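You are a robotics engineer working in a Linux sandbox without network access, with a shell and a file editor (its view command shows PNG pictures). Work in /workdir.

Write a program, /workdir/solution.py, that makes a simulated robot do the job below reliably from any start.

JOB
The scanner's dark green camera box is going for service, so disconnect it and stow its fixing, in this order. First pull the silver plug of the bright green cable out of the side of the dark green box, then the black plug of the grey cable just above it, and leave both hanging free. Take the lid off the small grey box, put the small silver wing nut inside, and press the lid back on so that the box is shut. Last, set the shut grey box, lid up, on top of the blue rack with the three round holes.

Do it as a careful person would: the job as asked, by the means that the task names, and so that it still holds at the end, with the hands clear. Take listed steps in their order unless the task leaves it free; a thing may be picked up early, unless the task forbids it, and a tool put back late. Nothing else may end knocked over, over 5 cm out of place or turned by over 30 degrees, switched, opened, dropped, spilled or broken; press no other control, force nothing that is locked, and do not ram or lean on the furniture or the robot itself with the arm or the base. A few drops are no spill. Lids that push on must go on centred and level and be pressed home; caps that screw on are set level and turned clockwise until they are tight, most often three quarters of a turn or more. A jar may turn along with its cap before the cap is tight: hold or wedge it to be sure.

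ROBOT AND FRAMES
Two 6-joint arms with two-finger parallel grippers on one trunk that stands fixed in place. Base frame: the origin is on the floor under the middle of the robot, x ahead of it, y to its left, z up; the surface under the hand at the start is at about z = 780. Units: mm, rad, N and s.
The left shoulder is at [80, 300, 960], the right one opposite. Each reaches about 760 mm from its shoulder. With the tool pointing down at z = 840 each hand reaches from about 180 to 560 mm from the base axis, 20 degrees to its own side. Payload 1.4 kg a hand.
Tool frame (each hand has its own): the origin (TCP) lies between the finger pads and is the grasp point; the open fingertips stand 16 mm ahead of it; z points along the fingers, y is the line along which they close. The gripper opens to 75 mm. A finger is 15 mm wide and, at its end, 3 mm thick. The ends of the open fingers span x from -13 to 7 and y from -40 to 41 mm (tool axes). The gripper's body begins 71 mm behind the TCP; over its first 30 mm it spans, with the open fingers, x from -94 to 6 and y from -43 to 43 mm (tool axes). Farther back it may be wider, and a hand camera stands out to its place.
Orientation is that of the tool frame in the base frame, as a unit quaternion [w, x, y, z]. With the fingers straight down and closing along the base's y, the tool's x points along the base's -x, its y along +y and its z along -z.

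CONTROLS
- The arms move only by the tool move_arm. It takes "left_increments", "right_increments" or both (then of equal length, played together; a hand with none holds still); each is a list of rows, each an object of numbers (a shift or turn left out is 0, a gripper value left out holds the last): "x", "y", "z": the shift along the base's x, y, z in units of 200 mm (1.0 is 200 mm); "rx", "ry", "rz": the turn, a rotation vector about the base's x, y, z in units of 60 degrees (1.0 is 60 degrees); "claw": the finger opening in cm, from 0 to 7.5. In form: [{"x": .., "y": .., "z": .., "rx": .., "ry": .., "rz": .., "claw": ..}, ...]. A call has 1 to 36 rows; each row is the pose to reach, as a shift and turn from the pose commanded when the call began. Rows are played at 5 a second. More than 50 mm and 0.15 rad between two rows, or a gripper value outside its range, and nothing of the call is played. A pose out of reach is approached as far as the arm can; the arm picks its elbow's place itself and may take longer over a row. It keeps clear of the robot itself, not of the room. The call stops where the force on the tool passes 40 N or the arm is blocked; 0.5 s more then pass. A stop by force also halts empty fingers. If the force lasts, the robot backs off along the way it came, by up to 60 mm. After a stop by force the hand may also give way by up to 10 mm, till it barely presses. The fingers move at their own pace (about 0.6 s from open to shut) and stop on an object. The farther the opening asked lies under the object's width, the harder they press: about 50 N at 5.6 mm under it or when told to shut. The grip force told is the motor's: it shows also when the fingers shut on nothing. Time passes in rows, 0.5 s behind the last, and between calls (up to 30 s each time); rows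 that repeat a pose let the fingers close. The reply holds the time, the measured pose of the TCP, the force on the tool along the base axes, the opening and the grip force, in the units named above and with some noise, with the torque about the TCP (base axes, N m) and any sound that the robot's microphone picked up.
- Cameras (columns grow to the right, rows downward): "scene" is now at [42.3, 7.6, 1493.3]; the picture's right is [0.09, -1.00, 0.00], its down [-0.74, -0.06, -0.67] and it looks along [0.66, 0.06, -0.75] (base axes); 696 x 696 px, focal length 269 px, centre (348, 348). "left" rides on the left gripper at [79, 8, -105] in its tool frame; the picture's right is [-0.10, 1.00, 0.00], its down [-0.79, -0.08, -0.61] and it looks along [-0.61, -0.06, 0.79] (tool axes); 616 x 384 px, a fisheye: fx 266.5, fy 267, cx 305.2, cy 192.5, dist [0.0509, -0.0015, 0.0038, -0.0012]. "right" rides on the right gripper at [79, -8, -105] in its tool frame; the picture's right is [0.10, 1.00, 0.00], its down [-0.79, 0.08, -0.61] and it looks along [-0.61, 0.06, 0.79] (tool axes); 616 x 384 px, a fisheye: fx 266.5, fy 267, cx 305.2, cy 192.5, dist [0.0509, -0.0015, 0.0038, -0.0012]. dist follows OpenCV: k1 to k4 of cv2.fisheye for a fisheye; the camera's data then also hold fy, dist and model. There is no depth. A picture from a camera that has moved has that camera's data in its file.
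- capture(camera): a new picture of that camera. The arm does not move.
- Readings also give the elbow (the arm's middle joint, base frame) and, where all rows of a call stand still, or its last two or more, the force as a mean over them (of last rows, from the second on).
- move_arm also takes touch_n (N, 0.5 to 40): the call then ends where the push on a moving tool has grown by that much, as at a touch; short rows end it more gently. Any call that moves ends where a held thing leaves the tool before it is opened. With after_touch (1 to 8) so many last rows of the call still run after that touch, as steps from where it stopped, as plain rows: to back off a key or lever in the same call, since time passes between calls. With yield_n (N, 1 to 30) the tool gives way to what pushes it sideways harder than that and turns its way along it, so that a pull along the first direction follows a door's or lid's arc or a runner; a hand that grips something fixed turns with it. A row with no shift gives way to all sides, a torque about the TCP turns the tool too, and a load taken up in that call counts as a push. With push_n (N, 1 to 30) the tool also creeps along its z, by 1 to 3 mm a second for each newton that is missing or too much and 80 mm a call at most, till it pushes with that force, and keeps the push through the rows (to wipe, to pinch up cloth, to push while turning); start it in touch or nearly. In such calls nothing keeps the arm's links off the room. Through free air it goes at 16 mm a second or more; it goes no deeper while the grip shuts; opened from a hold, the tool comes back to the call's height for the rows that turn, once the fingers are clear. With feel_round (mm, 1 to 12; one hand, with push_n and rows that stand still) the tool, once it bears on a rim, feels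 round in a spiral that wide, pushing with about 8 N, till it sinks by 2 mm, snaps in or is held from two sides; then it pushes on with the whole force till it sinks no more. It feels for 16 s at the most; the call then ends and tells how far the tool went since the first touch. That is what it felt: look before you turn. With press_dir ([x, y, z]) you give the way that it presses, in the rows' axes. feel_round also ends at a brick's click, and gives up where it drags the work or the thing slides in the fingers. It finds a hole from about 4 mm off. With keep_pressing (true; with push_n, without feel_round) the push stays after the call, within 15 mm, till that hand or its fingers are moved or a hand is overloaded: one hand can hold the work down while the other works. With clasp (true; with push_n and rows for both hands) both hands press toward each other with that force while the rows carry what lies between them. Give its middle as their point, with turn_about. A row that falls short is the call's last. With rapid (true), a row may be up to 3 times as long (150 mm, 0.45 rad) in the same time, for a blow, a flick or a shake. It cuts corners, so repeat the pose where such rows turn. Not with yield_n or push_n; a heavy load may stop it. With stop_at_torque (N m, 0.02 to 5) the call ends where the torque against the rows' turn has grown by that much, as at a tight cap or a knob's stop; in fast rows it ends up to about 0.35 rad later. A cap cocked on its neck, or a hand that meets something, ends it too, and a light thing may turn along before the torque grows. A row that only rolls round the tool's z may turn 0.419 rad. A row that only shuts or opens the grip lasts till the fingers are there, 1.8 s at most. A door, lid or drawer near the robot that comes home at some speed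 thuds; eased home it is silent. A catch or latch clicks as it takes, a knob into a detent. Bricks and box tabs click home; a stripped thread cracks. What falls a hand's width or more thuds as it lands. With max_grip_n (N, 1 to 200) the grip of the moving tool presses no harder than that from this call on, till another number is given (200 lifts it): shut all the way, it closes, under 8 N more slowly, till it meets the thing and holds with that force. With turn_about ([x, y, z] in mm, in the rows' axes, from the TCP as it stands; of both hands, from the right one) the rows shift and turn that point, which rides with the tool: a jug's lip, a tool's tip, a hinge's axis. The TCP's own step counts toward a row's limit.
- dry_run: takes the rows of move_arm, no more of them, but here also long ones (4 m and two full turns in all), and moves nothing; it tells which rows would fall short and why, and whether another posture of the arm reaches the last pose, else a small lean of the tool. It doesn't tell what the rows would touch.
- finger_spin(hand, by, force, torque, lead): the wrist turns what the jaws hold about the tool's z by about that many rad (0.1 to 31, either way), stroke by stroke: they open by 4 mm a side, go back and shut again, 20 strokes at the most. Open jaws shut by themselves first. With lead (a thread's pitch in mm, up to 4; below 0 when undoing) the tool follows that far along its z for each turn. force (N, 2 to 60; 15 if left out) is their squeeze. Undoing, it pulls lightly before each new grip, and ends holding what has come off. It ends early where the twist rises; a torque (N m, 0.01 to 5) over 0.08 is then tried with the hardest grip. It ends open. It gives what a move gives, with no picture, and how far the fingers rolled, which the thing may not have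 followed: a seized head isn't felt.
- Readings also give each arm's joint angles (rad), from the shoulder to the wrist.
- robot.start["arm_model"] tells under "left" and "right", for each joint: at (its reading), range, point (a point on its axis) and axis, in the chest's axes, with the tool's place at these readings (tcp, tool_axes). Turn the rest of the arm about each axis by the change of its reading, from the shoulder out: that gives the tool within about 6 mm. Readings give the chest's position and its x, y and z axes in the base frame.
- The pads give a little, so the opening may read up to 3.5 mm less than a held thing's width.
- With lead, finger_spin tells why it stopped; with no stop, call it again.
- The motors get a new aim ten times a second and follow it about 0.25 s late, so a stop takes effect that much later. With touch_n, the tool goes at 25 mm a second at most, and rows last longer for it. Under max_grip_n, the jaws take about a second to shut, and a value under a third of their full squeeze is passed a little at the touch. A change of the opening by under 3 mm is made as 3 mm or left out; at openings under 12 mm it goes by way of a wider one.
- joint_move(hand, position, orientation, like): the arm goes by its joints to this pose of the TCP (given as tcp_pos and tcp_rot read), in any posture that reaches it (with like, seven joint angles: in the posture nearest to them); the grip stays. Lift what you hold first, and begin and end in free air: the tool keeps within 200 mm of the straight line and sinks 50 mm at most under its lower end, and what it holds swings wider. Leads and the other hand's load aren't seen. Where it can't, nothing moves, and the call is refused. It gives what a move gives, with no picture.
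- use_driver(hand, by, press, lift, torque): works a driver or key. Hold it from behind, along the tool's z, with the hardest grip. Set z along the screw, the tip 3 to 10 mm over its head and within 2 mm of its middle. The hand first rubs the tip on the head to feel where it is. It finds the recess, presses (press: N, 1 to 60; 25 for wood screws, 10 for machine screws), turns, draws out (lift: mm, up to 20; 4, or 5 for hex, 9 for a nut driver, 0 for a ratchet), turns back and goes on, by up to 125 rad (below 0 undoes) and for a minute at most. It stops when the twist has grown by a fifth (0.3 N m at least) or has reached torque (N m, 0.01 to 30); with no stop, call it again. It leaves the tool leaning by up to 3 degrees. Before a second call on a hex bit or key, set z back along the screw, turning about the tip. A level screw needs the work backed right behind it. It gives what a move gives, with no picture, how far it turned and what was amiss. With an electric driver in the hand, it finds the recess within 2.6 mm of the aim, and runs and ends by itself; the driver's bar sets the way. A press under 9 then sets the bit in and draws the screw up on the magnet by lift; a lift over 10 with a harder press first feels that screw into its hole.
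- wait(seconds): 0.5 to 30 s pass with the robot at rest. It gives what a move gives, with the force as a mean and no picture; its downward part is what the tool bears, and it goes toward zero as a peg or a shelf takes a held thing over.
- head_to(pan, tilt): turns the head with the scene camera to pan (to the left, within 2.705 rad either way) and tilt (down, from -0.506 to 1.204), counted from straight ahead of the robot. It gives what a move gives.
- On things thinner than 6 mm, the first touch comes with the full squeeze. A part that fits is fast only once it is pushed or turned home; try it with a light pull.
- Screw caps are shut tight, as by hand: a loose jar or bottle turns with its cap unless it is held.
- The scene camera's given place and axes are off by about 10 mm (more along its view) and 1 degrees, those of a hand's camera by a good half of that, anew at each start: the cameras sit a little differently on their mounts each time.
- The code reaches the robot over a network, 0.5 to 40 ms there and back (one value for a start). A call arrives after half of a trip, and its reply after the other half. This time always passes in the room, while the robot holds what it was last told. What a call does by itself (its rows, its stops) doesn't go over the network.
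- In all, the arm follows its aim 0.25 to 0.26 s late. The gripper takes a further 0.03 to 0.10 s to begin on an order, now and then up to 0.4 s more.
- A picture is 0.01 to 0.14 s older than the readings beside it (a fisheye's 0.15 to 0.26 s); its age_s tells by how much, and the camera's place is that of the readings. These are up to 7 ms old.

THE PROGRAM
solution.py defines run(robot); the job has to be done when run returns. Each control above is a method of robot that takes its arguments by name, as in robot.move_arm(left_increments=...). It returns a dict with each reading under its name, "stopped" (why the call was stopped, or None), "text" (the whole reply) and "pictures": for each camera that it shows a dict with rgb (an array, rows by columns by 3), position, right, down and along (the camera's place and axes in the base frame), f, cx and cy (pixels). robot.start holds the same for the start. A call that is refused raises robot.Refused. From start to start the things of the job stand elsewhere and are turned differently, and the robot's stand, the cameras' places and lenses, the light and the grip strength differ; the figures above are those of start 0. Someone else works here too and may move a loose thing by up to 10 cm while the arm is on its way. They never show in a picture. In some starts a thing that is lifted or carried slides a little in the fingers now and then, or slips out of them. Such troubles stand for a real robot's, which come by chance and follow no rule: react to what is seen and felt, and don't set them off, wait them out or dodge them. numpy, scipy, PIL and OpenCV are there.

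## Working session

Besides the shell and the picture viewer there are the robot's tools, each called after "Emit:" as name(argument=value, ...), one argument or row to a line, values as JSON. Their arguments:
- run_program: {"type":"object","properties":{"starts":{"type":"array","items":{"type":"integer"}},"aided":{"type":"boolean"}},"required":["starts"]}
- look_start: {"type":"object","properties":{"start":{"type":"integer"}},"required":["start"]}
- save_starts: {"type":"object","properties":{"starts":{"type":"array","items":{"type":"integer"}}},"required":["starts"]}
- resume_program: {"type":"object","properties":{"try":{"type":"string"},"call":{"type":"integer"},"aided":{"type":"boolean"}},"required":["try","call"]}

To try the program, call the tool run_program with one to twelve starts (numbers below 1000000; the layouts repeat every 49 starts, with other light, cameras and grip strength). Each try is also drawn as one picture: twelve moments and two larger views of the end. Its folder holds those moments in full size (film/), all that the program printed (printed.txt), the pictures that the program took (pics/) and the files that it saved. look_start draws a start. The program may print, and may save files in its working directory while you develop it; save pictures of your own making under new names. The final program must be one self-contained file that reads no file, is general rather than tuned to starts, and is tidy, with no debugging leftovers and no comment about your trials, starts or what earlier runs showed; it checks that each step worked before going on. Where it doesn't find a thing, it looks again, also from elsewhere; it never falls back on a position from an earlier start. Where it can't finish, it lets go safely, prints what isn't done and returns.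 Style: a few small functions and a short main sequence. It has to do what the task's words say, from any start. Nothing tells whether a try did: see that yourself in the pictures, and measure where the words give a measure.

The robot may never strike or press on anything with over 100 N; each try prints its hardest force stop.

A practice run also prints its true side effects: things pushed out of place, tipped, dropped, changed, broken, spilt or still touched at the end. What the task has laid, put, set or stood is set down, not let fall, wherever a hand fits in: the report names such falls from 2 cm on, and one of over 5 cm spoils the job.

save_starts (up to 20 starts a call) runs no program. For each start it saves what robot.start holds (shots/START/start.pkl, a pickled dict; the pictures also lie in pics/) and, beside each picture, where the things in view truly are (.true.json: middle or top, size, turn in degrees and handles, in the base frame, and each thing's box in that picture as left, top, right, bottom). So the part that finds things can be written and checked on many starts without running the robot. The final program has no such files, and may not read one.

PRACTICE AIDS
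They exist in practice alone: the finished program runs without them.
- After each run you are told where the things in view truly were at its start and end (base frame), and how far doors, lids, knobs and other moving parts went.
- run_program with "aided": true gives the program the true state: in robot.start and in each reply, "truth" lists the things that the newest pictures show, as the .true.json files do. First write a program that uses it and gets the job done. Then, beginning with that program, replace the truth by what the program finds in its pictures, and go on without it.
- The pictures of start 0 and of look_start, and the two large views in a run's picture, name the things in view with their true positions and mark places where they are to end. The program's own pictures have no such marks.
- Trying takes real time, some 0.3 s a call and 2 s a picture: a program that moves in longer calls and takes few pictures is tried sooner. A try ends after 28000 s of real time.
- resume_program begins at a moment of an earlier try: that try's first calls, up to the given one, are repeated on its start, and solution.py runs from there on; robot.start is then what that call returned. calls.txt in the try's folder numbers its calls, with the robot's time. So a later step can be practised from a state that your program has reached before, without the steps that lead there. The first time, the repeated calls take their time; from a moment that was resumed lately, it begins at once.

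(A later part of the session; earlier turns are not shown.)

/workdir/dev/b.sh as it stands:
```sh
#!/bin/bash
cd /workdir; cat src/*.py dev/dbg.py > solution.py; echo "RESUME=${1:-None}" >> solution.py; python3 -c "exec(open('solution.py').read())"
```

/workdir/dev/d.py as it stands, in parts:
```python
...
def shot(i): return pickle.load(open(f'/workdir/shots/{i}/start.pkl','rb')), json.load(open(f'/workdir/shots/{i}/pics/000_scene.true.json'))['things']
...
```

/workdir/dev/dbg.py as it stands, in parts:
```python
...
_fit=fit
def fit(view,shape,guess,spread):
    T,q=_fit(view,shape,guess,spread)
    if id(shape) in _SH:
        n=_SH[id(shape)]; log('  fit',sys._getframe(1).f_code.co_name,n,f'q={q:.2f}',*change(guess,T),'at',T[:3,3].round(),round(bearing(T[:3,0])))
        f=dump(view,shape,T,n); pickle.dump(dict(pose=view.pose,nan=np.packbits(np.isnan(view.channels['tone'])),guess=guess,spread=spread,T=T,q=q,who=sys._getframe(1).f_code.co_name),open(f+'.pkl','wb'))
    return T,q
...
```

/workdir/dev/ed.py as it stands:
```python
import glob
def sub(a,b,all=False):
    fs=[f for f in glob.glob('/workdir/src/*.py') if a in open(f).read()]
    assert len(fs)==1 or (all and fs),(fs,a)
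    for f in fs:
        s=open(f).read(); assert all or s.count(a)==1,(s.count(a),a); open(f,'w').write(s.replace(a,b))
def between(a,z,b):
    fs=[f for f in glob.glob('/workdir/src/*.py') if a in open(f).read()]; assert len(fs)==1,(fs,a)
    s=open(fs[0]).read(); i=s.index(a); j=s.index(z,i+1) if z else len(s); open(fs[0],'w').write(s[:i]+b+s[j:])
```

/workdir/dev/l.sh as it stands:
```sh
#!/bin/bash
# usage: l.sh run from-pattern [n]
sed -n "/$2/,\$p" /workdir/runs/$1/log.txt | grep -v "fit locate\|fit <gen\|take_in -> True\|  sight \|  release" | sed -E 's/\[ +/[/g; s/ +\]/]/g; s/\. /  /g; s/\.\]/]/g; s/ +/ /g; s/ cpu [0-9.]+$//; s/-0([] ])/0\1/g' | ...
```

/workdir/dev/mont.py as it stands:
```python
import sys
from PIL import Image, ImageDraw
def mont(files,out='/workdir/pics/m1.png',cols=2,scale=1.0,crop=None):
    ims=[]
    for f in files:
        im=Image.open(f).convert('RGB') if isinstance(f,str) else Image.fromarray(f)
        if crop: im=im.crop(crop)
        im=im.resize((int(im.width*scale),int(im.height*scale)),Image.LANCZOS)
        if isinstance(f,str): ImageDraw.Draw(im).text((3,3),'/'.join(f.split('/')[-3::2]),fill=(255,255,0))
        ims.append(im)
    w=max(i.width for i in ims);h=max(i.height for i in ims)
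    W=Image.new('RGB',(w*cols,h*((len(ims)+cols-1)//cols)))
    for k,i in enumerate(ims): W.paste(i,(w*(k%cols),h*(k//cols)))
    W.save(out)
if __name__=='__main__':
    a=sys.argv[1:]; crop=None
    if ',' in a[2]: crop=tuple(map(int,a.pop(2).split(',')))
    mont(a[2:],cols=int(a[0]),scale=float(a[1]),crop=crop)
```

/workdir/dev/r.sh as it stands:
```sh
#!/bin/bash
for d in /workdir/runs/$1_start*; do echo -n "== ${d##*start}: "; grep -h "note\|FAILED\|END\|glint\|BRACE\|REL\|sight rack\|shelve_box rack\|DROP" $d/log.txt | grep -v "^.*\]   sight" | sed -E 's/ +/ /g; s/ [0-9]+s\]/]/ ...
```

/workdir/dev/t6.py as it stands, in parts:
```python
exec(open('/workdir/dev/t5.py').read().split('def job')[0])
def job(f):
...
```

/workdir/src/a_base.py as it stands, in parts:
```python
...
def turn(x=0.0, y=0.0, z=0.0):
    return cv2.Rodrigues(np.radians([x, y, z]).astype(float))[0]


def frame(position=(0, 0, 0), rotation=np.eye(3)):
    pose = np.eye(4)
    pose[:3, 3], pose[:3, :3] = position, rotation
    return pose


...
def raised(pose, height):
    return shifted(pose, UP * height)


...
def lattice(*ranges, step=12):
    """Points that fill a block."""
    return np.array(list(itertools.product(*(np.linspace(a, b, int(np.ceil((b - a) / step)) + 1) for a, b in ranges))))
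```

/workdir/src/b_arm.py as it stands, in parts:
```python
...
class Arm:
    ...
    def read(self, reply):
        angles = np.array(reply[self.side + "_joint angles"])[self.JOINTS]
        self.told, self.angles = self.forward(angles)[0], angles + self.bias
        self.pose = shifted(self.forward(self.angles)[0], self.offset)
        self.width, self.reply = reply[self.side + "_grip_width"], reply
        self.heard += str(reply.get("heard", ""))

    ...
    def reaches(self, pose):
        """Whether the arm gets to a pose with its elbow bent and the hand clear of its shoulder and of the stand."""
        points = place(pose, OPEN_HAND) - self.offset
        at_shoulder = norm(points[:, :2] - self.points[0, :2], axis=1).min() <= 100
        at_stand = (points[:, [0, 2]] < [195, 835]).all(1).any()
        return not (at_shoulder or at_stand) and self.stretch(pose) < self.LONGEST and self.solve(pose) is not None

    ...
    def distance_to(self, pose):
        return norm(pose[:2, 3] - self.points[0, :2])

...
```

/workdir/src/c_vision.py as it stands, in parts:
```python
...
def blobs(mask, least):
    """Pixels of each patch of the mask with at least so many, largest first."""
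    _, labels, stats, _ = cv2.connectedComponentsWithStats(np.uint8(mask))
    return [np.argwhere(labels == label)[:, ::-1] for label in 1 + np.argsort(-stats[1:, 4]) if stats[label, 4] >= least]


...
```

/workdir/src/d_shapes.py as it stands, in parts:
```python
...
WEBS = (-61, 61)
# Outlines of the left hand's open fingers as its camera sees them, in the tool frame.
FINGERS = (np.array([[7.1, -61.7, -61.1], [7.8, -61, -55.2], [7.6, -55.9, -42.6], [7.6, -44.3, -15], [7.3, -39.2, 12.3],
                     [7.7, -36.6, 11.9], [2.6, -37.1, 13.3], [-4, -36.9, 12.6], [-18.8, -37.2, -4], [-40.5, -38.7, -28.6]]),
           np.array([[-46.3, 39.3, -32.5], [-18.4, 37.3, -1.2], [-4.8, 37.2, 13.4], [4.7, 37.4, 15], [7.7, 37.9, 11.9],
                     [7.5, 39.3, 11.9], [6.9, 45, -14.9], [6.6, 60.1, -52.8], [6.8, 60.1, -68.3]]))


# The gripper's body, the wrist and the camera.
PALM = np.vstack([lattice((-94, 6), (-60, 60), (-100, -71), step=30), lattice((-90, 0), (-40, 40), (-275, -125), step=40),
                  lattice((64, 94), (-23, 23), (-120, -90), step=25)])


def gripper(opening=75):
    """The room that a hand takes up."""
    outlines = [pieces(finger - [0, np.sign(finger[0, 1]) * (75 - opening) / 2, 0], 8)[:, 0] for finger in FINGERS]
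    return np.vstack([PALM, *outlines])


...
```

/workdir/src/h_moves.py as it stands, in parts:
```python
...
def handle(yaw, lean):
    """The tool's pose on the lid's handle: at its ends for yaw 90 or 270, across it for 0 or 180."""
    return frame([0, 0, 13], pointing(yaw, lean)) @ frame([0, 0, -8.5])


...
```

```bash
cd /workdir; cat > /tmp/e.py <<'EOF'
import sys; sys.path.insert(0,'/workdir/dev')
from ed import *
sub('''    return [np.argwhere(labels == label)[:, ::-1] for label in 1 + np.argsort(-stats[1:, 4]) if stats[label, 4] >= least]''',
'''    ranked = 1 + np.argsort(-stats[1:, cv2.CC_STAT_AREA])
    return [np.argwhere(labels == label)[:, ::-1] for label in ranked if stats[label, cv2.CC_STAT_AREA] >= least]''')
between('''FINGERS = (''','''# The gripper's body''','''FINGERS = (np.array([[7.1, -61.7, -61.1], [7.8, -61, -55.2], [7.6, -55.9, -42.6], [7.6, -44.3, -15],
                     [7.3, -39.2, 12.3], [7.7, -36.6, 11.9], [2.6, -37.1, 13.3], [-4, -36.9, 12.6],
                     [-18.8, -37.2, -4], [-40.5, -38.7, -28.6]]),
           np.array([[-46.3, 39.3, -32.5], [-18.4, 37.3, -1.2], [-4.8, 37.2, 13.4], [4.7, 37.4, 15],
                     [7.7, 37.9, 11.9], [7.5, 39.3, 11.9], [6.9, 45, -14.9], [6.6, 60.1, -52.8], [6.8, 60.1, -68.3]]))

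''')
between('''PALM = ''','''def gripper''','''PALM = np.vstack([lattice((-94, 6), (-60, 60), (-100, -71), step=30),
                  lattice((-90, 0), (-40, 40), (-275, -125), step=40),
                  lattice((64, 94), (-23, 23), (-120, -90), step=25)])


''')
EOF
python3 /tmp/e.py; awk 'length>120 {print FILENAME": "FNR": "length}' src/*.py
sed -i 's/^def fit(view,shape,guess,spread):/def fit(view,shape,guess,spread,**kw):/; s/T,q=_fit(view,shape,guess,spread)/T,q=_fit(view,shape,guess,spread,**kw)/' dev/dbg.py; sed -n 80,140p dev/dbg.py; dev/b.sh; cp -r src dev/src_v7
```

```text
            def persistent_load(s,i): return robot if i=='robot' else {t.name:t for t in(LID,SHUT_BOX,OPEN_BOX,RACK,NUT)}[i]
        what,d=U(open(f'/workdir/runs/{RESUME[0]}/state_{RESUME[1]}.pkl','rb')).load(); _D['n']=RESUME[1]
        scene=Scene.__new__(Scene); scene.__dict__.update(d); scene.hands=[Hand.__new__(Hand) for _ in range(2)]
        for h,x in zip(scene.hands,d['hands']): h.__dict__.update(x)
        for w,step in STEPS[[w for w,_ in STEPS].index(what):][:RESUME[2] if len(RESUME)>2 else 9]:
            if not persist(scene,w,step): print('gave up',w); break
    if 'truth' in robot.start: robot.capture(camera='scene')
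    log('END cpu',round(time.process_time()-_T0))
TRIES=5
def rel(hand,goal=None,tag=''):
    r=hand.robot.capture(camera=hand.side); p=hand.pose[:3,3]
    b,l=[min([t for t in r['truth'] if t['name']==n] or [None],key=lambda t:t and norm(t['centre']-p)) for n in('parts box','parts box lid')]
    log('REL',tag,*(change(goal,hand.pose) if goal is not None else []),'|',(np.array(l['centre'])-b['centre'],l['yaw']-b['yaw'],l['tilt'],b['tilt'],b['centre']) if b and l else None)
_prise=prise
def prise(scene,hand):
    global play; helper=scene.other(hand)
    _P(open(f"prise_{_D['n']}.pkl",'wb')).dump([{**h.__dict__,'reply':{k:v for k,v in h.reply.items() if k!='pictures'}} for h in (hand,helper)])
    box=hand.pose@hand.held; g=hand.pose; p0=play; rows=[]
    def pl(aims,*a,**k):
        p0(aims,*a,**k)
        if len(aims)==2: rows.append(np.r_[place(inv(hand.pose@hand.held)@helper.pose,[0,0,15])+[55*helper.sign,0,22],(inv(box)@hand.pose@hand.held)[[0,2],3]])
    play=pl
    try: return _prise(scene,hand)
    finally: play=p0; log('BRACE',len(rows)-1,*[''.join(f'{x:.0f},' for x in r) for r in rows[:-1]])
def hands_at(robot,path):
    class U(pickle.Unpickler):
        def persistent_load(s,i): return robot if i=='robot' else {t.name:t for t in(LID,SHUT_BOX,OPEN_BOX,RACK,NUT)}[i]
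    H=[Hand.__new__(Hand) for _ in range(2)]
    for h,x in zip(H,U(open('/workdir/runs/'+path,'rb')).load()): h.__dict__.update(x)
    return H
_press=press_lid
def press_lid(scene,hand):
    rc=hand.reach; n=[]
    def reach(g,*a): rc(g,*a); n.append(1); len(n)==2 and log('REL',change(g,hand.pose)[0].round())
    hand.reach=reach
    try: _press(scene,hand)
    finally: del hand.reach
DROP={}; DROPS={}
_move=Arm.move
def _mv(self,goal,*a,**k):
    n=getattr(self.load,'name',None); key=next(((n,f.name) for f in traceback.extract_stack() if (n,f.name) in DROP),None) if DROP else None
    if key and norm(change(self.pose,goal)[0][:2])>60:
        _move(self,self.between(self.pose,goal,DROP.pop(key)),*a,**k); log('DROP',pr(self.pose)); self.grip(75); self.grip(0); raise Failed('dropped')
    _move(self,goal,*a,**k)
Arm.move=_mv
_r1=run
def run(robot):
    if DROPS: DROP.update(DROPS.get(round([t for t in robot.start['truth'] if 'component rack' in t['name']][0]['centre'][1]),{}))
    _r1(robot)
```

Emit:
run_program(
  starts=[50,51,54,57,58,60],
  aided=true,
)

```text
start 50: the program ran to its end; ended at 405 s after 265 calls; force stops 0; side effects: none; picture: runs/061_start50/film.png
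truly, at the start (base frame, mm): data plug middle [600.0, 226.0, 1226.0], turned -120.0 degrees; trigger plug middle [609.0, 231.0, 1268.0], turned -120.0 degrees; parts box middle [348.0, -50.0, 802.0], turned -90.0 degrees; wing nut middle [393.0, 142.0, 790.0], turned -44.0 degrees; blue component rack middle [591.0, -80.0, 830.0], turned 110.0 degrees; parts box lid middle [348.0, 400.0, 835.0], turned -90.0 degrees; parts box middle [348.0, 400.0, 802.0], turned -90.0 degrees; parts box lid middle [348.0, -50.0, 835.0], turned -90.0 degrees; black scanner lead middle [712.0, 447.0, 937.0]; spray can button middle [605.0, 615.0, 927.0], slid to -0.0 (shut 0.0, open 4.0); matting spray can middle [605.0, 615.0, 848.0], turned -90.0 degrees; black link cable middle [657.0, 389.0, 1161.0]; green data cable middle [604.0, 291.0, 1241.0]; camera box data socket middle [629.0, 209.0, 1226.0], slid to -0.0 (shut 0.0, open 0.0); grey trigger cable middle [604.0, 282.0, 1270.0]
truly, at the end (base frame, mm): data plug middle [603.0, 245.0, 1178.0], turned -128.0 degrees; trigger plug middle [606.0, 250.0, 1234.0], turned -124.0 degrees; parts box middle [576.0, -21.0, 848.0], turned -51.0 degrees; blue component rack middle [591.0, -80.0, 830.0], turned 110.0 degrees; parts box lid middle [348.0, 400.0, 835.0], turned -90.0 degrees; parts box middle [348.0, 400.0, 802.0], turned -90.0 degrees; gauge block middle [370.0, 770.0, 794.0], turned -85.0 degrees; gauge block middle [370.0, 835.0, 791.0], turned -89.0 degrees; gauge block tray middle [370.0, 835.0, 784.0], turned -90.0 degrees
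truly, parts that move: spray can button slides from 0 (shut) to 4 (open) mm: -0 at the start, -0 to -0 on the way, -0 at the end; camera box data socket slides from 0 (shut) to 0 (open) mm: -0 at the start, -0 to -0 on the way, 0 at the end; camera box trigger socket slides from 0 (shut) to 0 (open) mm: 0 at the start, 0 to 0 on the way, 0 at the end
The job is done.

start 51: the program ran to its end; ended at 403 s after 251 calls; force stops 0; side effects: none; picture: runs/061_start51/film.png
truly, at the start (base frame, mm): data plug middle [650.0, 226.0, 1226.0], turned -120.0 degrees; trigger plug middle [659.0, 231.0, 1268.0], turned -120.0 degrees; parts box middle [460.0, -205.0, 802.0], turned -90.0 degrees; wing nut middle [472.0, -71.0, 790.0], turned 54.0 degrees; blue component rack middle [780.0, -261.0, 830.0], turned -153.0 degrees; parts box lid middle [460.0, 245.0, 835.0], turned -90.0 degrees; parts box middle [460.0, 245.0, 802.0], turned -90.0 degrees; parts box lid middle [460.0, -205.0, 835.0], turned -90.0 degrees; black scanner lead middle [762.0, 447.0, 937.0]; spray can button middle [655.0, 615.0, 927.0], slid to -0.0 (shut 0.0, open 4.0); matting spray can middle [655.0, 615.0, 848.0], turned -90.0 degrees; black link cable middle [707.0, 389.0, 1161.0]; green data cable middle [654.0, 291.0, 1241.0]
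truly, at the end (base frame, mm): data plug middle [653.0, 245.0, 1178.0], turned -128.0 degrees; trigger plug middle [657.0, 252.0, 1229.0], turned -127.0 degrees; parts box middle [724.0, -277.0, 848.0], turned -102.0 degrees; wing nut middle [722.0, -277.0, 840.0], turned -21.0 degrees; blue component rack middle [780.0, -261.0, 830.0], turned -153.0 degrees; gauge block middle [420.0, 770.0, 794.0], turned -85.0 degrees
truly, parts that move: spray can button slides from 0 (shut) to 4 (open) mm: -0 at the start, -0 to -0 on the way, -0 at the end; camera box data socket slides from 0 (shut) to 0 (open) mm: -0 at the start, -0 to -0 on the way, 0 at the end; camera box trigger socket slides from 0 (shut) to 0 (open) mm: 0 at the start, 0 to 0 on the way, 0 at the end
The job is done.

start 54: the program ran to its end; ended at 345 s after 231 calls; force stops 0; side effects: none; picture: runs/061_start54/film.png
truly, at the start (base frame, mm): data plug middle [700.0, 276.0, 1226.0], turned -120.0 degrees; trigger plug middle [709.0, 281.0, 1268.0], turned -120.0 degrees; parts box middle [550.0, 0.0, 802.0], turned -90.0 degrees; wing nut middle [631.0, 70.0, 790.0], turned -169.0 degrees; blue component rack middle [831.0, -197.0, 830.0], turned 125.0 degrees; parts box lid middle [550.0, 450.0, 835.0], turned -90.0 degrees; parts box middle [550.0, 450.0, 802.0], turned -90.0 degrees; parts box lid middle [550.0, 0.0, 835.0], turned -90.0 degrees
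truly, at the end (base frame, mm): data plug middle [702.0, 295.0, 1178.0], turned -129.0 degrees; trigger plug middle [706.0, 307.0, 1224.0], turned -131.0 degrees; parts box middle [491.0, 52.0, 802.0], turned -143.0 degrees; blue component rack middle [831.0, -197.0, 830.0], turned 125.0 degrees
truly, parts that move: camera box data socket slides from 0 (shut) to 0 (open) mm: -0 at the start, -0 to -0 on the way, 0 at the end; camera box trigger socket slides from 0 (shut) to 0 (open) mm: 0 at the start, 0 to 0 on the way, 0 at the end
Could not set the box on the rack: it is out of reach
Could not set the box on the rack: it is out of reach
Could not set the box on the rack: it is out of reach
Could not set the box on the rack: it is out of reach
Could not set the box on the rack: it is out of reach
Not done: set the box on the rack

start 57: the program ran to its end; ended at 462 s after 277 calls; force stops 0; side effects: none; picture: runs/061_start57/film.png
truly, at the start (base frame, mm): data plug middle [650.0, 176.0, 1226.0], turned -120.0 degrees; trigger plug middle [659.0, 181.0, 1268.0], turned -120.0 degrees; parts box middle [460.0, -247.0, 802.0], turned -90.0 degrees; wing nut middle [594.0, -49.0, 790.0], turned -77.0 degrees; blue component rack middle [714.0, -304.0, 830.0], turned -58.0 degrees; parts box lid middle [460.0, -247.0, 835.0], turned -90.0 degrees; parts box lid middle [460.0, 203.0, 835.0], turned -90.0 degrees; parts box middle [460.0, 203.0, 802.0], turned -90.0 degrees; matting spray can middle [655.0, 565.0, 848.0], turned -90.0 degrees; spray can button middle [655.0, 565.0, 927.0], slid to -0.0 (shut 0.0, open 4.0); black scanner lead middle [762.0, 397.0, 937.0]; black link cable middle [707.0, 339.0, 1161.0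]; gauge block middle [420.0, 720.0, 794.0], turned -85.0 degrees; green data cable middle [654.0, 241.0, 1241.0]
truly, at the end (base frame, mm): data plug middle [653.0, 195.0, 1178.0], turned -128.0 degrees; trigger plug middle [656.0, 200.0, 1234.0], turned -124.0 degrees; parts box middle [683.0, -254.0, 848.0], turned -89.0 degrees; blue component rack middle [714.0, -304.0, 830.0], turned -58.0 degrees; gauge block middle [420.0, 720.0, 794.0], turned -85.0 degrees; gauge block middle [420.0, 785.0, 791.0], turned -89.0 degrees; gauge block tray middle [420.0, 785.0, 784.0], turned -90.0 degrees
truly, parts that move: spray can button slides from 0 (shut) to 4 (open) mm: -0 at the start, -0 to -0 on the way, -0 at the end; camera box data socket slides from 0 (shut) to 0 (open) mm: -0 at the start, -0 to -0 on the way, 0 at the end; camera box trigger socket slides from 0 (shut) to 0 (open) mm: 0 at the start, 0 to 0 on the way, 0 at the end
Could not put the wing nut in the box: the wing nut is not where it was seen
The job is done.

start 58: the program ran to its end; ended at 503 s after 323 calls; force stops 0; side effects: grey box/cap is still touched; picture: runs/061_start58/film.png
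truly, at the start (base frame, mm): data plug middle [550.0, 226.0, 1226.0], turned -120.0 degrees; trigger plug middle [559.0, 231.0, 1268.0], turned -120.0 degrees; parts box middle [439.0, -50.0, 802.0], turned -90.0 degrees; wing nut middle [432.0, 56.0, 790.0], turned 63.0 degrees; blue component rack middle [739.0, -214.0, 830.0], turned -92.0 degrees; parts box lid middle [439.0, 400.0, 835.0], turned -90.0 degrees; parts box middle [439.0, 400.0, 802.0], turned -90.0 degrees; parts box lid middle [439.0, -50.0, 835.0], turned -90.0 degrees; black scanner lead middle [662.0, 447.0, 937.0]; black link cable middle [607.0, 389.0, 1161.0]; spray can button middle [555.0, 615.0, 927.0], slid to -0.0 (shut 0.0, open 4.0); matting spray can middle [555.0, 615.0, 848.0], turned -90.0 degrees; green data cable middle [554.0, 291.0, 1241.0]; camera box data socket middle [579.0, 209.0, 1226.0], slid to -0.0 (shut 0.0, open 0.0); grey trigger cable middle [554.0, 282.0, 1270.0]; camera box trigger socket middle [587.0, 215.0, 1268.0], slid to 0.0 (shut 0.0, open 0.0)
truly, at the end (base frame, mm): data plug middle [553.0, 245.0, 1178.0], turned -128.0 degrees; trigger plug middle [556.0, 252.0, 1231.0], turned -125.0 degrees; parts box middle [406.0, -158.0, 824.0], turned -57.0 degrees; blue component rack middle [739.0, -214.0, 830.0], turned -92.0 degrees; parts box lid middle [405.0, -158.0, 857.0], turned -57.0 degrees; gauge block middle [320.0, 770.0, 794.0], turned -85.0 degrees; gauge block middle [320.0, 835.0, 791.0], turned -89.0 degrees; gauge block tray middle [320.0, 835.0, 784.0], turned -90.0 degrees; sponge middle [410.0, 780.0, 796.0]; parts box lid middle [439.0, 400.0, 835.0], turned -90.0 degrees; gauge block middle [320.0, 900.0, 789.0], turned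 -93.0 degrees; parts box middle [439.0, 400.0, 802.0], turned -90.0 degrees
truly, parts that move: spray can button slides from 0 (shut) to 4 (open) mm: -0 at the start, -0 to -0 on the way, -0 at the end; camera box data socket slides from 0 (shut) to 0 (open) mm: -0 at the start, -0 to -0 on the way, 0 at the end; camera box trigger socket slides from 0 (shut) to 0 (open) mm: 0 at the start, 0 to 0 on the way, 0 at the end; turning ring rack turns from 0 (shut) to 180 (open) degrees: -0 at the start, -0 to -0 on the way, -0 at the end; fourth neck screw shank slides from 0 (shut) to 2 (open) mm: 0 at the start, 0 to 0 on the way, 0 at the end; fourth neck clamp screw turns from 0 (shut) to 720 (open) degrees: 0 at the start, 0 to 0 on the way, 0 at the end
Could not set the box on the rack: a pose is out of the right arm's reach
Could not set the box on the rack: a pose is out of the right arm's reach
Could not set the box on the rack: a pose is out of the right arm's reach
Could not set the box on the rack: a pose is out of the right arm's reach
Could not let go: a pose is out of the right arm's reach
Could not let go: a pose is out of the right arm's reach
Could not let go: a pose is out of the right arm's reach
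Not done: set the box on the rack

start 60: the program ran to its end; ended at 407 s after 291 calls; force stops 0; side effects: none; picture: runs/061_start60/film.png
truly, at the start (base frame, mm): data plug middle [650.0, 276.0, 1226.0], turned -120.0 degrees; trigger plug middle [659.0, 281.0, 1268.0], turned -120.0 degrees; parts box middle [460.0, 81.0, 802.0], turned -90.0 degrees; wing nut middle [558.0, 258.0, 790.0], turned -45.0 degrees; blue component rack middle [743.0, -9.0, 830.0], turned 135.0 degrees; parts box lid middle [460.0, 81.0, 835.0], turned -90.0 degrees; parts box lid middle [460.0, 531.0, 835.0], turned -90.0 degrees; parts box middle [460.0, 531.0, 802.0], turned -90.0 degrees; black scanner lead middle [762.0, 497.0, 937.0]; black link cable middle [707.0, 439.0, 1161.0]; green data cable middle [654.0, 341.0, 1241.0]; camera box data socket middle [679.0, 259.0, 1226.0], slid to -0.0 (shut 0.0, open 0.0); spray can button middle [655.0, 665.0, 927.0], slid to -0.0 (shut 0.0, open 4.0)
truly, at the end (base frame, mm): data plug middle [653.0, 295.0, 1178.0], turned -128.0 degrees; trigger plug middle [654.0, 298.0, 1233.0], turned -126.0 degrees; parts box middle [684.0, 29.0, 848.0], turned -152.0 degrees; blue component rack middle [743.0, -9.0, 830.0], turned 135.0 degrees; parts box lid middle [460.0, 531.0, 835.0], turned -90.0 degrees
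truly, parts that move: camera box data socket slides from 0 (shut) to 0 (open) mm: -0 at the start, -0 to -0 on the way, 0 at the end; spray can button slides from 0 (shut) to 4 (open) mm: -0 at the start, -0 to -0 on the way, -0 at the end; camera box trigger socket slides from 0 (shut) to 0 (open) mm: 0 at the start, 0 to 0 on the way, 0 at the end
Could not take the lid off the box: a move ended early: stopped in row 1 (left hand): the held thing left the tool; the commanded pose is now the measured one
The job is done.
```

```bash
cd /workdir; dev/r.sh 061; echo; dev/l.sh 061_start54 "STEP set the box" 14; echo ....; dev/l.sh 061_start58 "STEP set the box" 70; cat dev/plan.py
```

```text
== 50: pop pop pop B6 g0.10  g0.59  [2 1 1] snap rack 0.65 [ 8 0 1 ] [265] END cpu 93 
== 51: pop pop pop B5 g0.09  g0.65  [ 0 0 1] snap rack 0.65 [-12 -6 0] [251] END cpu 109 
== 54: pop pop pop B7 g0.13  g0.59  [0 1 1] snap [218] F 'it is out of reach' [221] F 'it is out of reach' [224] F 'it is out of reach' [227] F 'it is out of reach' [230] F 'it is out of reach' [231] END cpu 74 
== 57: pop pop pop B5 g0.12  [120] F 'the wing nut is not where it was seen' g0.09  g0.62  [ 0 0 0] snap rack 0.76 [ 14 -10 1] [277] END cpu 133 
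== 58: pop pop pop B7 g0.10  g0.66  [0 1 0] snap rack 0.50 [-22 5 -2] [233] F "a pose is out of the right arm's reach" [239] note None None ['right hand out of reach, appro'] [244] note None None ['right hand out of reach, appro'] rack 0.58 [-24 32 19] [264] F "a pose is out of the right arm's reach" rack 0.60 [-26 32 19] [284] F "a pose is out of the right arm's reach" rack 0.61 [-20 34 16] [319] F "a pose is out of the right arm's reach" [320] F "a pose is out of the right arm's reach" [321] F "a pose is out of the right arm's reach" [322] F "a pose is out of the right arm's reach" [323] END cpu 128 
== 60: pop pop [57] note  1 (left hand): the held thing left the tool None [] [57] F ' 1 (left hand): the held thing left the tool' pop B6 g0.15  g0.72  [0 0 -1] snap rack 0.54 [-12 2 10] [291] END cpu 62 

[213 296s] STEP set the box on the rack
[218 304s] TRUE box [491, 52, 802] -143.0 0 | nut [490, 52, 794] -143.0 0
[218 304s] FAILED Failed('it is out of reach') ['shelve_box', 'cheapest']
[218 304s] STEP let go
[218 304s] STEP set the box on the rack
[221 313s] FAILED Failed('it is out of reach') ['shelve_box', 'cheapest']
[221 313s] STEP let go
[221 313s] STEP set the box on the rack
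[224 321s] FAILED Failed('it is out of reach') ['shelve_box', 'cheapest']
[224 321s] STEP let go
[224 321s] STEP set the box on the rack
[227 330s] FAILED Failed('it is out of reach') ['shelve_box', 'cheapest']
[227 330s] STEP let go
[227 330s] STEP set the box on the rack
....
[207 304s] STEP set the box on the rack
[212 311s] TRUE box [400, -201, 802] -55.0 0
[212 311s] cheapest -> (right, 0, 64, [763.1 -305.3 871] [0 0 -1.8])
[220 333s] TRUE lid [400, -201, 835] -55.0 0
[220 333s] fit sight rack q=0.50 [-22.7 5.6 -2.3] [-1.6 -3.3 -2.8] at [742 -239 824] 85
[226 345s] fit sight box q=0.83 [14.2 -8.1 6.5] [0.6 5.1 1.1] at [424 -239 831] -55
[229 348s] fit sight box q=0.83 [-0.6 0.1 -0.8] [0 0.2 0.3] at [409 -230 824] -56
[232 351s] close_on right box [11.8 -1.3 13.1] [179.7 -64.3 179.5] (3, 14) -> | now [406.8 -225.6 841.5] [179.5 64.7 123.3] w 9.2 
[233 353s] FAILED Failed("a pose is out of the right arm's reach") ['shelve_box', 'travel', 'cost', 'ends', 'within_reach']
[233 353s] STEP let go
[239 360s] note None None ['right hand out of reach, appro']
[244 364s] note None None ['right hand out of reach, appro']
[244 364s] set_down right [410 -230.4 825] [0 0 -56.3] -> | now [408.1 -225.8 853.1] [-178 64.8 126.5] w 9.2 
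[251 376s] STEP set the box on the rack
[254 378s] TRUE box [404, -161, 802] -56.0 0
[254 378s] cheapest -> (right, 0, 64, [750.9 -306 871] [0 0 -2.1])
[264 398s] TRUE lid [404, -161, 835] -56.0 0
[264 398s] fit sight rack q=0.58 [-24.1 32.4 19.6] [1 -2.7 0.7] at [741 -213 846] 89
[264 398s] FAILED Failed("a pose is out of the right arm's reach") ['shelve_box', 'take', 'travel', 'cost', 'ends', 'within_reach']
[264 398s] STEP let go
[270 414s] STEP set the box on the rack
[273 417s] cheapest -> (right, 0, 64, [750.9 -306.3 871] [0 0 -1.8])
[284 438s] fit sight rack q=0.60 [-26.5 32.5 19.9] [0.9 -3.4 -0.6] at [738 -213 846] 88
[284 438s] FAILED Failed("a pose is out of the right arm's reach") ['shelve_box', 'take', 'travel', 'cost', 'ends', 'within_reach']
[284 438s] STEP let go
[290 453s] STEP set the box on the rack
[293 455s] cheapest -> (right, 0, 64, [751.7 -305 871] [0 0 -1.4])
[304 477s] fit sight rack q=0.61 [-20 34 16.5] [1.8 -3.3 1.2] at [745 -210 843] 90
[312 492s] fit sight box q=0.85 [12.9 -1.5 2.6] [-1.2 -0.6 -0.5] at [427 -191 828] -57
[315 494s] fit sight box q=0.86 [-1 1 0.3] [-0.2 0.4 0.1] at [413 -189 825] -56
[318 498s] close_on right box [11.9 -0.5 14.7] [179 -64 -179.3] (3, 14) -> | now [409.7 -183.2 842.3] [178.7 64 122.5] w 8.9 
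[319 499s] FAILED Failed("a pose is out of the right arm's reach") ['shelve_box', 'travel', 'cost', 'ends', 'within_reach']
[319 499s] STEP let go
[320 501s] FAILED Failed("a pose is out of the right arm's reach") ['let_go', 'set_down', 'travel', 'cost', 'ends', 'within_reach']
[320 501s] STEP let go
[321 502s] FAILED Failed("a pose is out of the right arm's reach") ['let_go', 'set_down', 'travel', 'cost', 'ends', 'within_reach']
[321 502s] STEP let go
[322 503s] FAILED Failed("a pose is out of the right arm's reach") ['let_go', 'set_down', 'travel', 'cost', 'ends', 'within_reach']
[323 503s] TRUE box [406, -158, 824] -57.0 0 | lid [405, -158, 857] -57.0 0
[323 503s] END
import pickle
exec(open('/workdir/dev/d.py').read())
from multiprocessing import Pool
def job(i):
    class R: start=shot(i)[0]
    T=shot(i)[1]
    try: s=state(f'../dev/sc/{i}.pkl')
    except FileNotFoundError:
        sc=Scene(R); v=View(R.start['pictures']['scene']); sc.scanner=find_scanner(v)
        seeds = place(frame(sc.scanner[:3, 3] * [1, 1, 0], turn(z=sc.ahead())), lattice((-280, -100), (-350, 0), (TABLE, TABLE)))
        su=Surface(v,seeds); ok=sc.take_in(su)
        if not ok: return f'{i} not seen'
        s=(sc.scanner,sc.poses[RACK],sc.poses[SHUT_BOX],sc.spots); pickle.dump(s,open(f'/workdir/dev/sc/{i}.pkl','wb'))
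    sc=Scene.__new__(Scene); sc.hands=[Hand.__new__(Hand) for _ in 'lr']
    for h,side in zip(sc.hands,('left','right')): Arm.__init__(h,R,side); h.sign=1 if side=='left' else -1; h.load=None
    sc.scanner,sc.spots,sc.clutter=s[0],s[3],np.empty((0,3)); sc.poses={RACK:s[1],SHUT_BOX:s[2]}
    n=[t for t in T if t['name']=='wing nut']
    nut=frame([*n[0]['centre'][:2],TABLE],turn(z=n[0].get('yaw',0))) if n else None
    sc.specks=[nut] if n else []; o=f'{i}: '
    try:
        room=sc.room(SHUT_BOX); hand,yaw,lean,spot=room.cheapest(opening_plans(sc,room)); hp=sc.other(hand)
        o+=f"open {hand.side[0]}{lean} {s[2][:2,3].round()}>{spot[:2,3]} s{hand.stretch(s[2]@handle(yaw,lean)):.0f},{hand.stretch(spot@handle(90,lean)):.0f},{hp.stretch(spot@brace(hp)):.0f}"
        sc.poses={RACK:s[1],OPEN_BOX:spot}; hand.held=inv(handle(90,lean)); hand.pose=spot@handle(90,lean); room=sc.room(LID)
        sc.poses[LID]=room.cheapest(lid_plans(sc,hand,room))
        for k in range(3 if n else 0):
            hand=min(sc.hands,key=lambda h:max(h.distance_to(nut),min(h.distance_to(spot),630))); sc.poses[NUT]=nut; room=sc.room(NUT)
            g,bed=room.cheapest(nut_plans(sc,hand,room),25); o+=f" | nut {hand.side[0]}{np.degrees(np.arccos(-g[2,2])):.0f} s{hand.stretch(nut@g):.0f},{hand.stretch(bed@g):.0f}"; nut=bed
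            if bed[2,3]>781: break
        sc.poses.pop(NUT,0); sc.specks=[]
        hand,yaw,lean,seat=sc.room(LID,OPEN_BOX).cheapest(closing_plans(sc,LID,spot)); o+=f" | shut {hand.side[0]}{lean}/{yaw%180}"
        sc.poses={RACK:s[1],SHUT_BOX:spot}
        hand,yaw,lean,sp=sc.room(SHUT_BOX).cheapest(shelving_plans(sc)); r=inv(s[1])@sp
        o+=f" | rack {hand.side[0]}{lean}/{yaw%180} s{hand.stretch(spot@handle(yaw,lean)):.0f},{hand.stretch(sp@handle(yaw,lean)):.0f} y{r[1,3]:.0f} a{bearing(r[:3,0])%180:.0f}"
    except Failed as e: o+=' FAIL'
    return o
if __name__=='__main__':
    for r in Pool(2).map(job,range(35)): print(r)
```

```bash
cd /workdir; cat dev/d.py; ls shots | tr '\n' ' '; ls runs/061_start54 runs/061_start58 | tr '\n' ' '; grep -n "off \|fit locate rack" runs/061_start54/log.txt | cut -c1-200 | tail -14; echo; grep -n "off \|fit locate rack" runs/061_start58/log.txt | cut -c1-200 | tail -22
```

```text
import pickle, os, sys, glob, json, time; sys.path.insert(0,'/workdir/dev')
for _f in sorted(glob.glob('/workdir/src/*.py'))+['/workdir/dev/x.py']: exec(compile(open(_f).read(),_f,'exec'))
from mont import mont
def draw(view,items,scale=2,gamma=0.65,crop=None,text=''):
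    im=cv2.resize((255*(view.rgb/255)**gamma).astype(np.uint8),None,fx=scale,fy=scale,interpolation=cv2.INTER_CUBIC)
    for (sh,T),c in zip(items,((255,0,0),(0,255,0),(255,255,0),(0,255,255),(255,0,255))*3):
        P=place(T,sh.edges(place(inv(T),view.pose[:3,3]))[0][:,0] if hasattr(sh,'edges') else sh)
        for u in (view.project(P)+.5)*scale-.5:
            if np.abs(u).max()<1e4: cv2.circle(im,(int(round(u[0])),int(round(u[1]))),1 if scale>=2 else 0,c,-1)
    if crop:
        if len(crop)==2:
            sh,T=items[0]; P=place(T,sh.edges(place(inv(T),view.pose[:3,3]))[0][:,0] if hasattr(sh,'edges') else sh); m=view.project(P).mean(0)
            x=int(np.clip(m[0]-crop[0]/2,0,view.rgb.shape[1]-crop[0])); y=int(np.clip(m[1]-crop[1]/2,0,view.rgb.shape[0]-crop[1])); crop=(x,y,x+crop[0],y+crop[1])
        a=[int(c*scale) for c in crop]; im=im[a[1]:a[3],a[0]:a[2]].copy()
    cv2.putText(im,text,(3,12),0,.42,(255,255,0),1)
    return im
def shot(i): return pickle.load(open(f'/workdir/shots/{i}/start.pkl','rb')), json.load(open(f'/workdir/shots/{i}/pics/000_scene.true.json'))['things']
def bundle(views,make,par,psig,spans=(6,4,3,2,2),research=True):
    """views: list of [view, guess, spread, offset]; make(par)->list of shapes"""
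    par=np.array(par,float); p0=par.copy()
    for it,span in enumerate(spans):
        C=[]
        shs=make(par); ds=[make(par+np.eye(len(par))[k]*.05) for k in range(len(par))]
        H=np.diag(1/np.array(psig,float)**2); g=H@(p0-par); back=[]
        for V in views:
            v,G,sp,off=V
            if off is None or (research and it<2): off=V[3]=search(v,shs[0],G,np.array(sp,float),np.random.default_rng(0))
            T=nudged(G,off); eye=place(inv(T),v.pose[:3,3]); A=[];B=[];r=[]
            for si,sh in enumerate(shs):
                E,sg=sh.edges(eye); px,n=v.drawn(place(T,E)); st=np.arange(-span,span+.1,.25)[:,None]
                c=signed(v.contrast(sh.channel,px+st[...,None]*n,n),sg); pk=c[1:-1]*(c[1:-1]>=np.maximum(c[2:],c[:-2])); k=np.argmax(pk*np.exp(-.5*(st[1:-1]/span)**2),0)
                w=np.clip(pk[k,np.arange(len(E))]/.04-.5,0,1); d=st[1:-1][k][:,0]; w=w/np.sqrt(1+(d*3/span)**2)
                P=np.vstack([p for p,_ in sh.parts]); Jp=[]
                own=[]
                for e in E:
                    t=unit(e[1]-e[0]); s=(P-e[0])@t; dd=norm(P-e[0]-s[:,None]*t,axis=1)
                    own.append((np.argmin(dd+1e3*(s>0)),np.argmin(dd+1e3*(s<=0))))
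                own=np.array(own); la=norm(P[own[:,0]]-E[:,0],axis=1); lb=norm(P[own[:,1]]-E[:,0],axis=1); f=(la/(la+lb+1e-9))[:,None]
                for dsh in ds:
                    D=np.vstack([p for p,_ in dsh[si].parts])-P
                    Jp.append(((v.project(place(T,E[:,0]+D[own[:,0]]*(1-f)+D[own[:,1]]*f))-px)*n).sum(1)/.05)
                Jo=[((v.project(place(nudged(G,off+np.eye(6)[k]*.01),E[:,0]))-px)*n).sum(1)/.01 for k in range(6)]
                A.append(np.array(Jp).T*w[:,None]);B.append(np.array(Jo).T*w[:,None]);r.append(d*w)
            A=np.vstack(A+[np.zeros((6,len(par)))]);B=np.vstack(B+[np.diag(1/np.array(sp,float))]);r=np.concatenate(r+[-off/sp])
            Bi=np.linalg.pinv(B); Ar=A-B@(Bi@A); H+=Ar.T@Ar; g+=Ar.T@r; back.append((V,Bi,A,r))
        dp=np.linalg.solve(H,g); par+=dp
        for V,Bi,A,r in back: V[3]=V[3]+Bi@(r-A@dp)
        print(span,par,np.mean([np.std(b[3]) for b in back]).round(2))
    return par
def loadpic(f):
    from PIL import Image
    p=json.load(open(f.rsplit('.',1)[0]+'.json')); p['rgb']=np.array(Image.open(f).convert('RGB')); return p
def surveys():
    out=[]
    for d in sorted(glob.glob('/workdir/runs/0[12]*/log.pkl')):
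        if int(d.split('/')[3][:3])>=15:
            for tag,r in pickle.load(open(d,'rb')):
                if tag=='survey': out.append((d.split('/')[3],r['pictures']['scene'],r['truth']))
    return out+[(f's{i}',shot(i)[0]['pictures']['scene'],shot(i)[1]) for i in range(35)]
def fits(pattern):
    """recorded fits: yields (file, view, record)"""
    for f in sorted(glob.glob('/workdir/runs/'+pattern+'.pkl')):
        run=f.split('/d/')[0]; n=int(f.split('/d/')[1][:3]); r=pickle.load(open(f,'rb'))
        try: p=pickle.load(open(f'{run}/d/{n:03d}.pic','rb'))
        except FileNotFoundError:
            caps=[int(l.split()[0]) for l in open(run+'/calls.txt') if 'capture' in l]
            if n not in caps: continue
            p=loadpic([g for g in sorted(glob.glob(run+'/pics/*.png')) if '/000_' not in g][caps.index(n)])
        v=View(p,r['pose']); m=np.unpackbits(r['nan'])[:v.rgb[...,0].size].reshape(v.rgb.shape[:2])>0
        for c in v.channels.values(): c[m]=np.nan
        yield f[14:-4],v,r
def state(path):
    class U(pickle.Unpickler):
        def persistent_load(s,i): return None if i=='robot' else {t.name:t for t in(LID,SHUT_BOX,OPEN_BOX,RACK,NUT)}[i]
    return U(open('/workdir/runs/'+path,'rb')).load()
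def chart(d,text=''):
    im=np.full((400,620,3),255,np.uint8)
    def put(P,c,r):
        for p in np.reshape(P,(-1,3)): cv2.circle(im,(int(350-p[1]/2),int(520-p[0]/2)),r,c,-1)
    put(d['clutter'],(0,0,0),0); put(d['spots'],(0,180,0),1); put(place(d['scanner'],SCANNER_BULK)[place(d['scanner'],SCANNER_BULK)[:,2]<900],(200,100,0),1)
    for t,T in d['poses'].items(): put(place(T,t.bulk),(0,0,255),0)
    put([s[:3,3] for s in d['specks']],(255,0,0),2); cv2.putText(im,text,(3,12),0,.45,(0,0,0),1); return im
def tile(ims,cols):
    from PIL import Image
    h,w=max(i.shape[0] for i in ims),max(i.shape[1] for i in ims); W=Image.new('RGB',(w*cols,h*-(-len(ims)//cols)))
    for k,im in enumerate(ims): W.paste(Image.fromarray(np.ascontiguousarray(im)),(k%cols*w,k//cols*h))
    W.save('/workdir/pics/m1.png')
0 1 10 11 12 13 14 15 16 17 18 19 2 20 21 22 23 24 25 26 27 28 29 3 30 31 32 33 34 4 5 6 7 8 9 runs/061_start54: calls.txt d film film.png log.txt moves.txt pics printed.txt prise_70.pkl solution.py state_0.pkl state_105.pkl state_158.pkl state_18.pkl state_213.pkl state_218.pkl state_221.pkl state_224.pkl state_227.pkl state_34.pkl  runs/061_start58: calls.txt d film film.png log.txt moves.txt pics printed.txt prise_71.pkl solution.py state_0.pkl state_105.pkl state_160.pkl state_18.pkl state_207.pkl state_251.pkl state_270.pkl state_290.pkl state_34.pkl 28:[54 84s]   sight left box [567.3  16.8 825. ] [  0.    0.  -90.4] ->  | off [15.9 14.6  3.2] [-1.1 -1.9  0.8] 
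37:[77 112s]   sight right box [503.   72.9 825.8] [   0.6    0.2 -139.7] ->  | off [16.2 13.7 -0.5] [-0.5  1.1 -0.6] cpu 4.4
49:[110 163s]   fit locate rack q=0.81 [-0.2  0.1  1.1] [ 0.3 -1.7 -0.1] at [ 852. -185.  827.] 124
55:[117 172s]   sight left open box [501.3  76.2 825. ] [   0.    0. -141.] ->  | off [10.9 13.7  1.5] [-0.7 -3.1  1.9] 
66:[151 212s]   fit locate rack q=0.81 [-0.1  0.1  1.2] [ 0.4 -1.6  0. ] at [ 852. -185.  827.] 124
77:[158 232s]   sight left open box [503.1  71.5 825. ] [ 0.   0.  37.3] ->  | off [10.6 13.2  0.9] [-0.5 -2.6  1.7] 
80:[163 240s]   fit locate rack q=0.82 [-0.   0.1  1.2] [ 0.2 -1.7 -0.1] at [ 852. -185.  827.] 124
86:[170 249s]   sight left lid [499.  281.1 780. ] [  0.    0.  -93.2] ->  | off [12.3 24.5  4.6] [-0.3 -2.2  1.3] 
88:[173 251s]   sight left lid [499.  281.1 780. ] [  0.    0.  -93.2] ->  | off [13.1 25.4  5.2] [-0.4 -2.1  1.3] 
104:[218 304s]   fit locate rack q=0.82 [-0.  -0.   1.3] [ 0.1 -1.7  0. ] at [ 852. -185.  827.] 124
110:[221 313s]   fit locate rack q=0.81 [ 0.2 -0.1  1.2] [ 0.4 -1.7  0.1] at [ 852. -185.  827.] 124
116:[224 321s]   fit locate rack q=0.81 [-0.   0.1  1.1] [ 0.5 -1.7  0.1] at [ 852. -185.  827.] 124
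122:[227 330s]   fit locate rack q=0.81 [ 0.1 -0.2  1.2] [ 0.4 -1.7  0. ] at [ 852. -186.  827.] 124
128:[230 338s]   fit locate rack q=0.81 [-0.2  0.2  1.1] [ 0.4 -1.6  0. ] at [ 852. -185.  827.] 124

85:[172 263s]   sight right lid [328.1 -38.  780. ] [  0.    0.  -46.8] ->  | off [ 10.7 -35.   -6.9] [-3.3  1.4  1.8] 
87:[175 266s]   sight right lid [328.1 -38.  780. ] [  0.    0.  -46.8] ->  | off [ 11.1 -35.3  -7.7] [-3.6  1.4  1.8] 
103:[212 311s]   fit locate rack q=0.58 [0.2 0.3 1.5] [-1.4 -0.9  0.1] at [ 765. -244.  828.] 88
104:[212 311s]   fit locate rack q=0.58 [-3.3 24.9  1.5] [-1.3 -0.9 -2.8] at [ 765. -244.  827.] 88
105:[212 311s]   fit locate rack q=0.37 [-3.9 25.7  0.3] [-0.3 -0.4  0.1] at [ 764. -243.  826.] -179
111:[220 333s]   sight right rack [ 765.  -244.3  826. ] [ 0.   0.  88.2] ->  | off [ 42.3 -33.4 -16.3] [-0.8  6.8  3.3] cpu 6.3
113:[226 345s]   sight right box [ 410.  -230.4  825. ] [  0.    0.  -56.3] ->  | off [  9.8 -37.5  -6.2] [-2.2  2.9  0.7] 
115:[229 348s]   sight right box [ 410.  -230.4  825. ] [  0.    0.  -56.3] ->  | off [ 10.6 -37.6  -4.6] [-2.3  2.8  0.3] 
125:[254 378s]   fit locate rack q=0.58 [ 0.1 -1.2  1.5] [-1.3 -1.  -0.2] at [ 765. -245.  828.] 88
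126:[254 378s]   fit locate rack q=0.58 [-1.2 20.9  1.3] [-0.7 -1.2 -2.7] at [ 767. -248.  827.] 87
127:[254 378s]   fit locate rack q=0.42 [  -4.6 -103.1    0.3] [-0.2 -0.4  7.6] at [ 763. -372.  826.] -172
133:[264 398s]   sight right rack [ 765.1 -245.5  826. ] [ 0.   0.  87.9] ->  | off [ 27.2 -30.9 -18.2] [-1.   2.7 -0.7] cpu 6.0
138:[273 417s]   fit locate rack q=0.59 [-0.2 -0.2  1.4] [-1.3 -1.1  0.2] at [ 765. -246.  827.] 88
139:[273 417s]   fit locate rack q=0.59 [-11.1  25.2   1.4] [-1.3 -1.1 -0.2] at [ 765. -246.  827.] 88
140:[273 417s]   fit locate rack q=0.41 [ -12.3 -101.4    0.3] [-0.2 -0.5  9.4] at [ 764. -372.  826.] -172
145:[284 438s]   sight right rack [ 764.9 -245.7  826. ] [ 0.   0.  88.2] ->  | off [ 33.6 -30.8 -19.3] [-0.9  3.4  0.6] cpu 5.2
150:[293 455s]   fit locate rack q=0.58 [0.3 1.4 1.4] [-1.1 -0.9  0.4] at [ 765. -244.  827.] 89
151:[293 455s]   fit locate rack q=0.58 [-0.5 24.3  1.4] [-1.  -1.  -3.1] at [ 765. -244.  827.] 89
152:[293 455s]   fit locate rack q=0.38 [  -3.  -104.6    0.7] [-0.3 -0.9 -7.9] at [ 763. -373.  827.] 174
157:[304 477s]   sight right rack [ 765.2 -244.4  826. ] [ 0.   0.  88.6] ->  | off [ 24.  -30.8 -13.8] [-1.8  3.3 -1.2] cpu 7.0
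159:[312 492s]   sight right box [ 414.  -189.9  825. ] [  0.    0.  -56.5] ->  | off [ 10.9 -37.1  -4.5] [-2.4  2.9  1.4] 
161:[315 494s]   sight right box [ 414.  -189.9  825. ] [  0.    0.  -56.5] ->  | off [ 12.5 -38.6  -4. ] [-2.5  2.5  1.1] 
```

```bash
cd /workdir; cat > /tmp/t.py <<'EOF'
exec(open('/workdir/dev/d.py').read())
np.set_printoptions(precision=1,suppress=True,linewidth=200)
class R: start=shot(0)[0]
A={s:Arm(R,s) for s in('left','right')}; a=A['right']
print(a.wrist,a.points,a.limits)
for lean in (10,20,30,40,48,56,64,72,80,90):
    f=lambda z:[d for d in range(150,800,2) if all(a.reaches(raised(frame([80+d,-300,z])@handle(0,lean),u)) for u in (0,10))]
    r,t=f(871),f(825); r2=f(871+25)
    print(lean,'rack',min(r),max(r),'up25',max(r2),'table',min(t),max(t))
o=[]
for i in range(35):
    t=[t for t in shot(i)[1] if 'component rack' in t['name']][0]; T=frame([*t['centre'][:2],826],turn(z=t['yaw']))
    D=lambda xs,ys:round(min(h.distance_to(T@frame([x,y,0])) for h in A.values() for x in xs for y in ys))
    o.append((D(WEBS,(-36,0,36)),i,D(WEBS,(0,)),D((0,),(0,)),D((-150,-122,-61,0,61,122,150),(-36,0,36))))
print(sorted(o,reverse=True))
EOF
python3 /tmp/t.py
```

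```text
[ -44.     0.8 -240.3] [[  60.  -299.9  919. ]
 [  80.  -299.8  959.9]
 [ 198.9 -299.1 1195.6]
 [ 441.  -297.8 1125. ]
 [ 481.1 -297.7 1051.3]
 [ 441.9 -297.5 1015.7]] [[-2.6  3. ]
 [-1.5  2.1]
 [ 0.   3.1]
 [-1.5  1.5]
 [ 0.   3.1]
 [-2.1  2.1]]
10 rack 196 474 up25 464 table 196 488
20 rack 214 520 up25 510 table 214 534
30 rack 226 566 up25 556 table 226 580
40 rack 264 612 up25 604 table 264 624
48 rack 292 646 up25 640 table 292 656
56 rack 316 678 up25 672 table 316 686
64 rack 336 706 up25 702 table 336 712
72 rack 350 728 up25 726 table 350 730
80 rack 360 744 up25 744 table 422 744
90 rack 484 756 up25 756 table 530 750
[(719, 5, 752, 778, 687), (680, 11, 693, 742, 597), (665, 12, 700, 717, 649), (654, 33, 664, 722, 568), (654, 26, 689, 695, 652), (652, 23, 688, 689, 616), (651, 2, 666, 721, 570), (644, 25, 671, 678, 582), (641, 9, 677, 684, 640), (632, 28, 664, 692, 598), (629, 18, 644, 699, 549), (616, 19, 627, 685, 531), (613, 0, 632, 684, 538), (612, 3, 648, 646, 610), (607, 29, 630, 677, 540), (606, 16, 640, 659, 586), (605, 30, 633, 672, 553), (592, 8, 623, 654, 554), (585, 7, 604, 656, 510), (585, 6, 615, 651, 537), (577, 22, 606, 642, 530), (570, 32, 601, 634, 529), (565, 21, 601, 612, 560), (558, 15, 588, 622, 514), (548, 4, 563, 618, 468), (547, 14, 549, 610, 458), (546, 24, 582, 589, 546), (545, 10, 570, 614, 484), (542, 13, 578, 579, 542), (539, 1, 575, 575, 512), (529, 17, 537, 596, 442), (522, 31, 535, 592, 439), (488, 27, 524, 533, 485), (460, 20, 460, 521, 371), (435, 34, 450, 505, 354)]
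```

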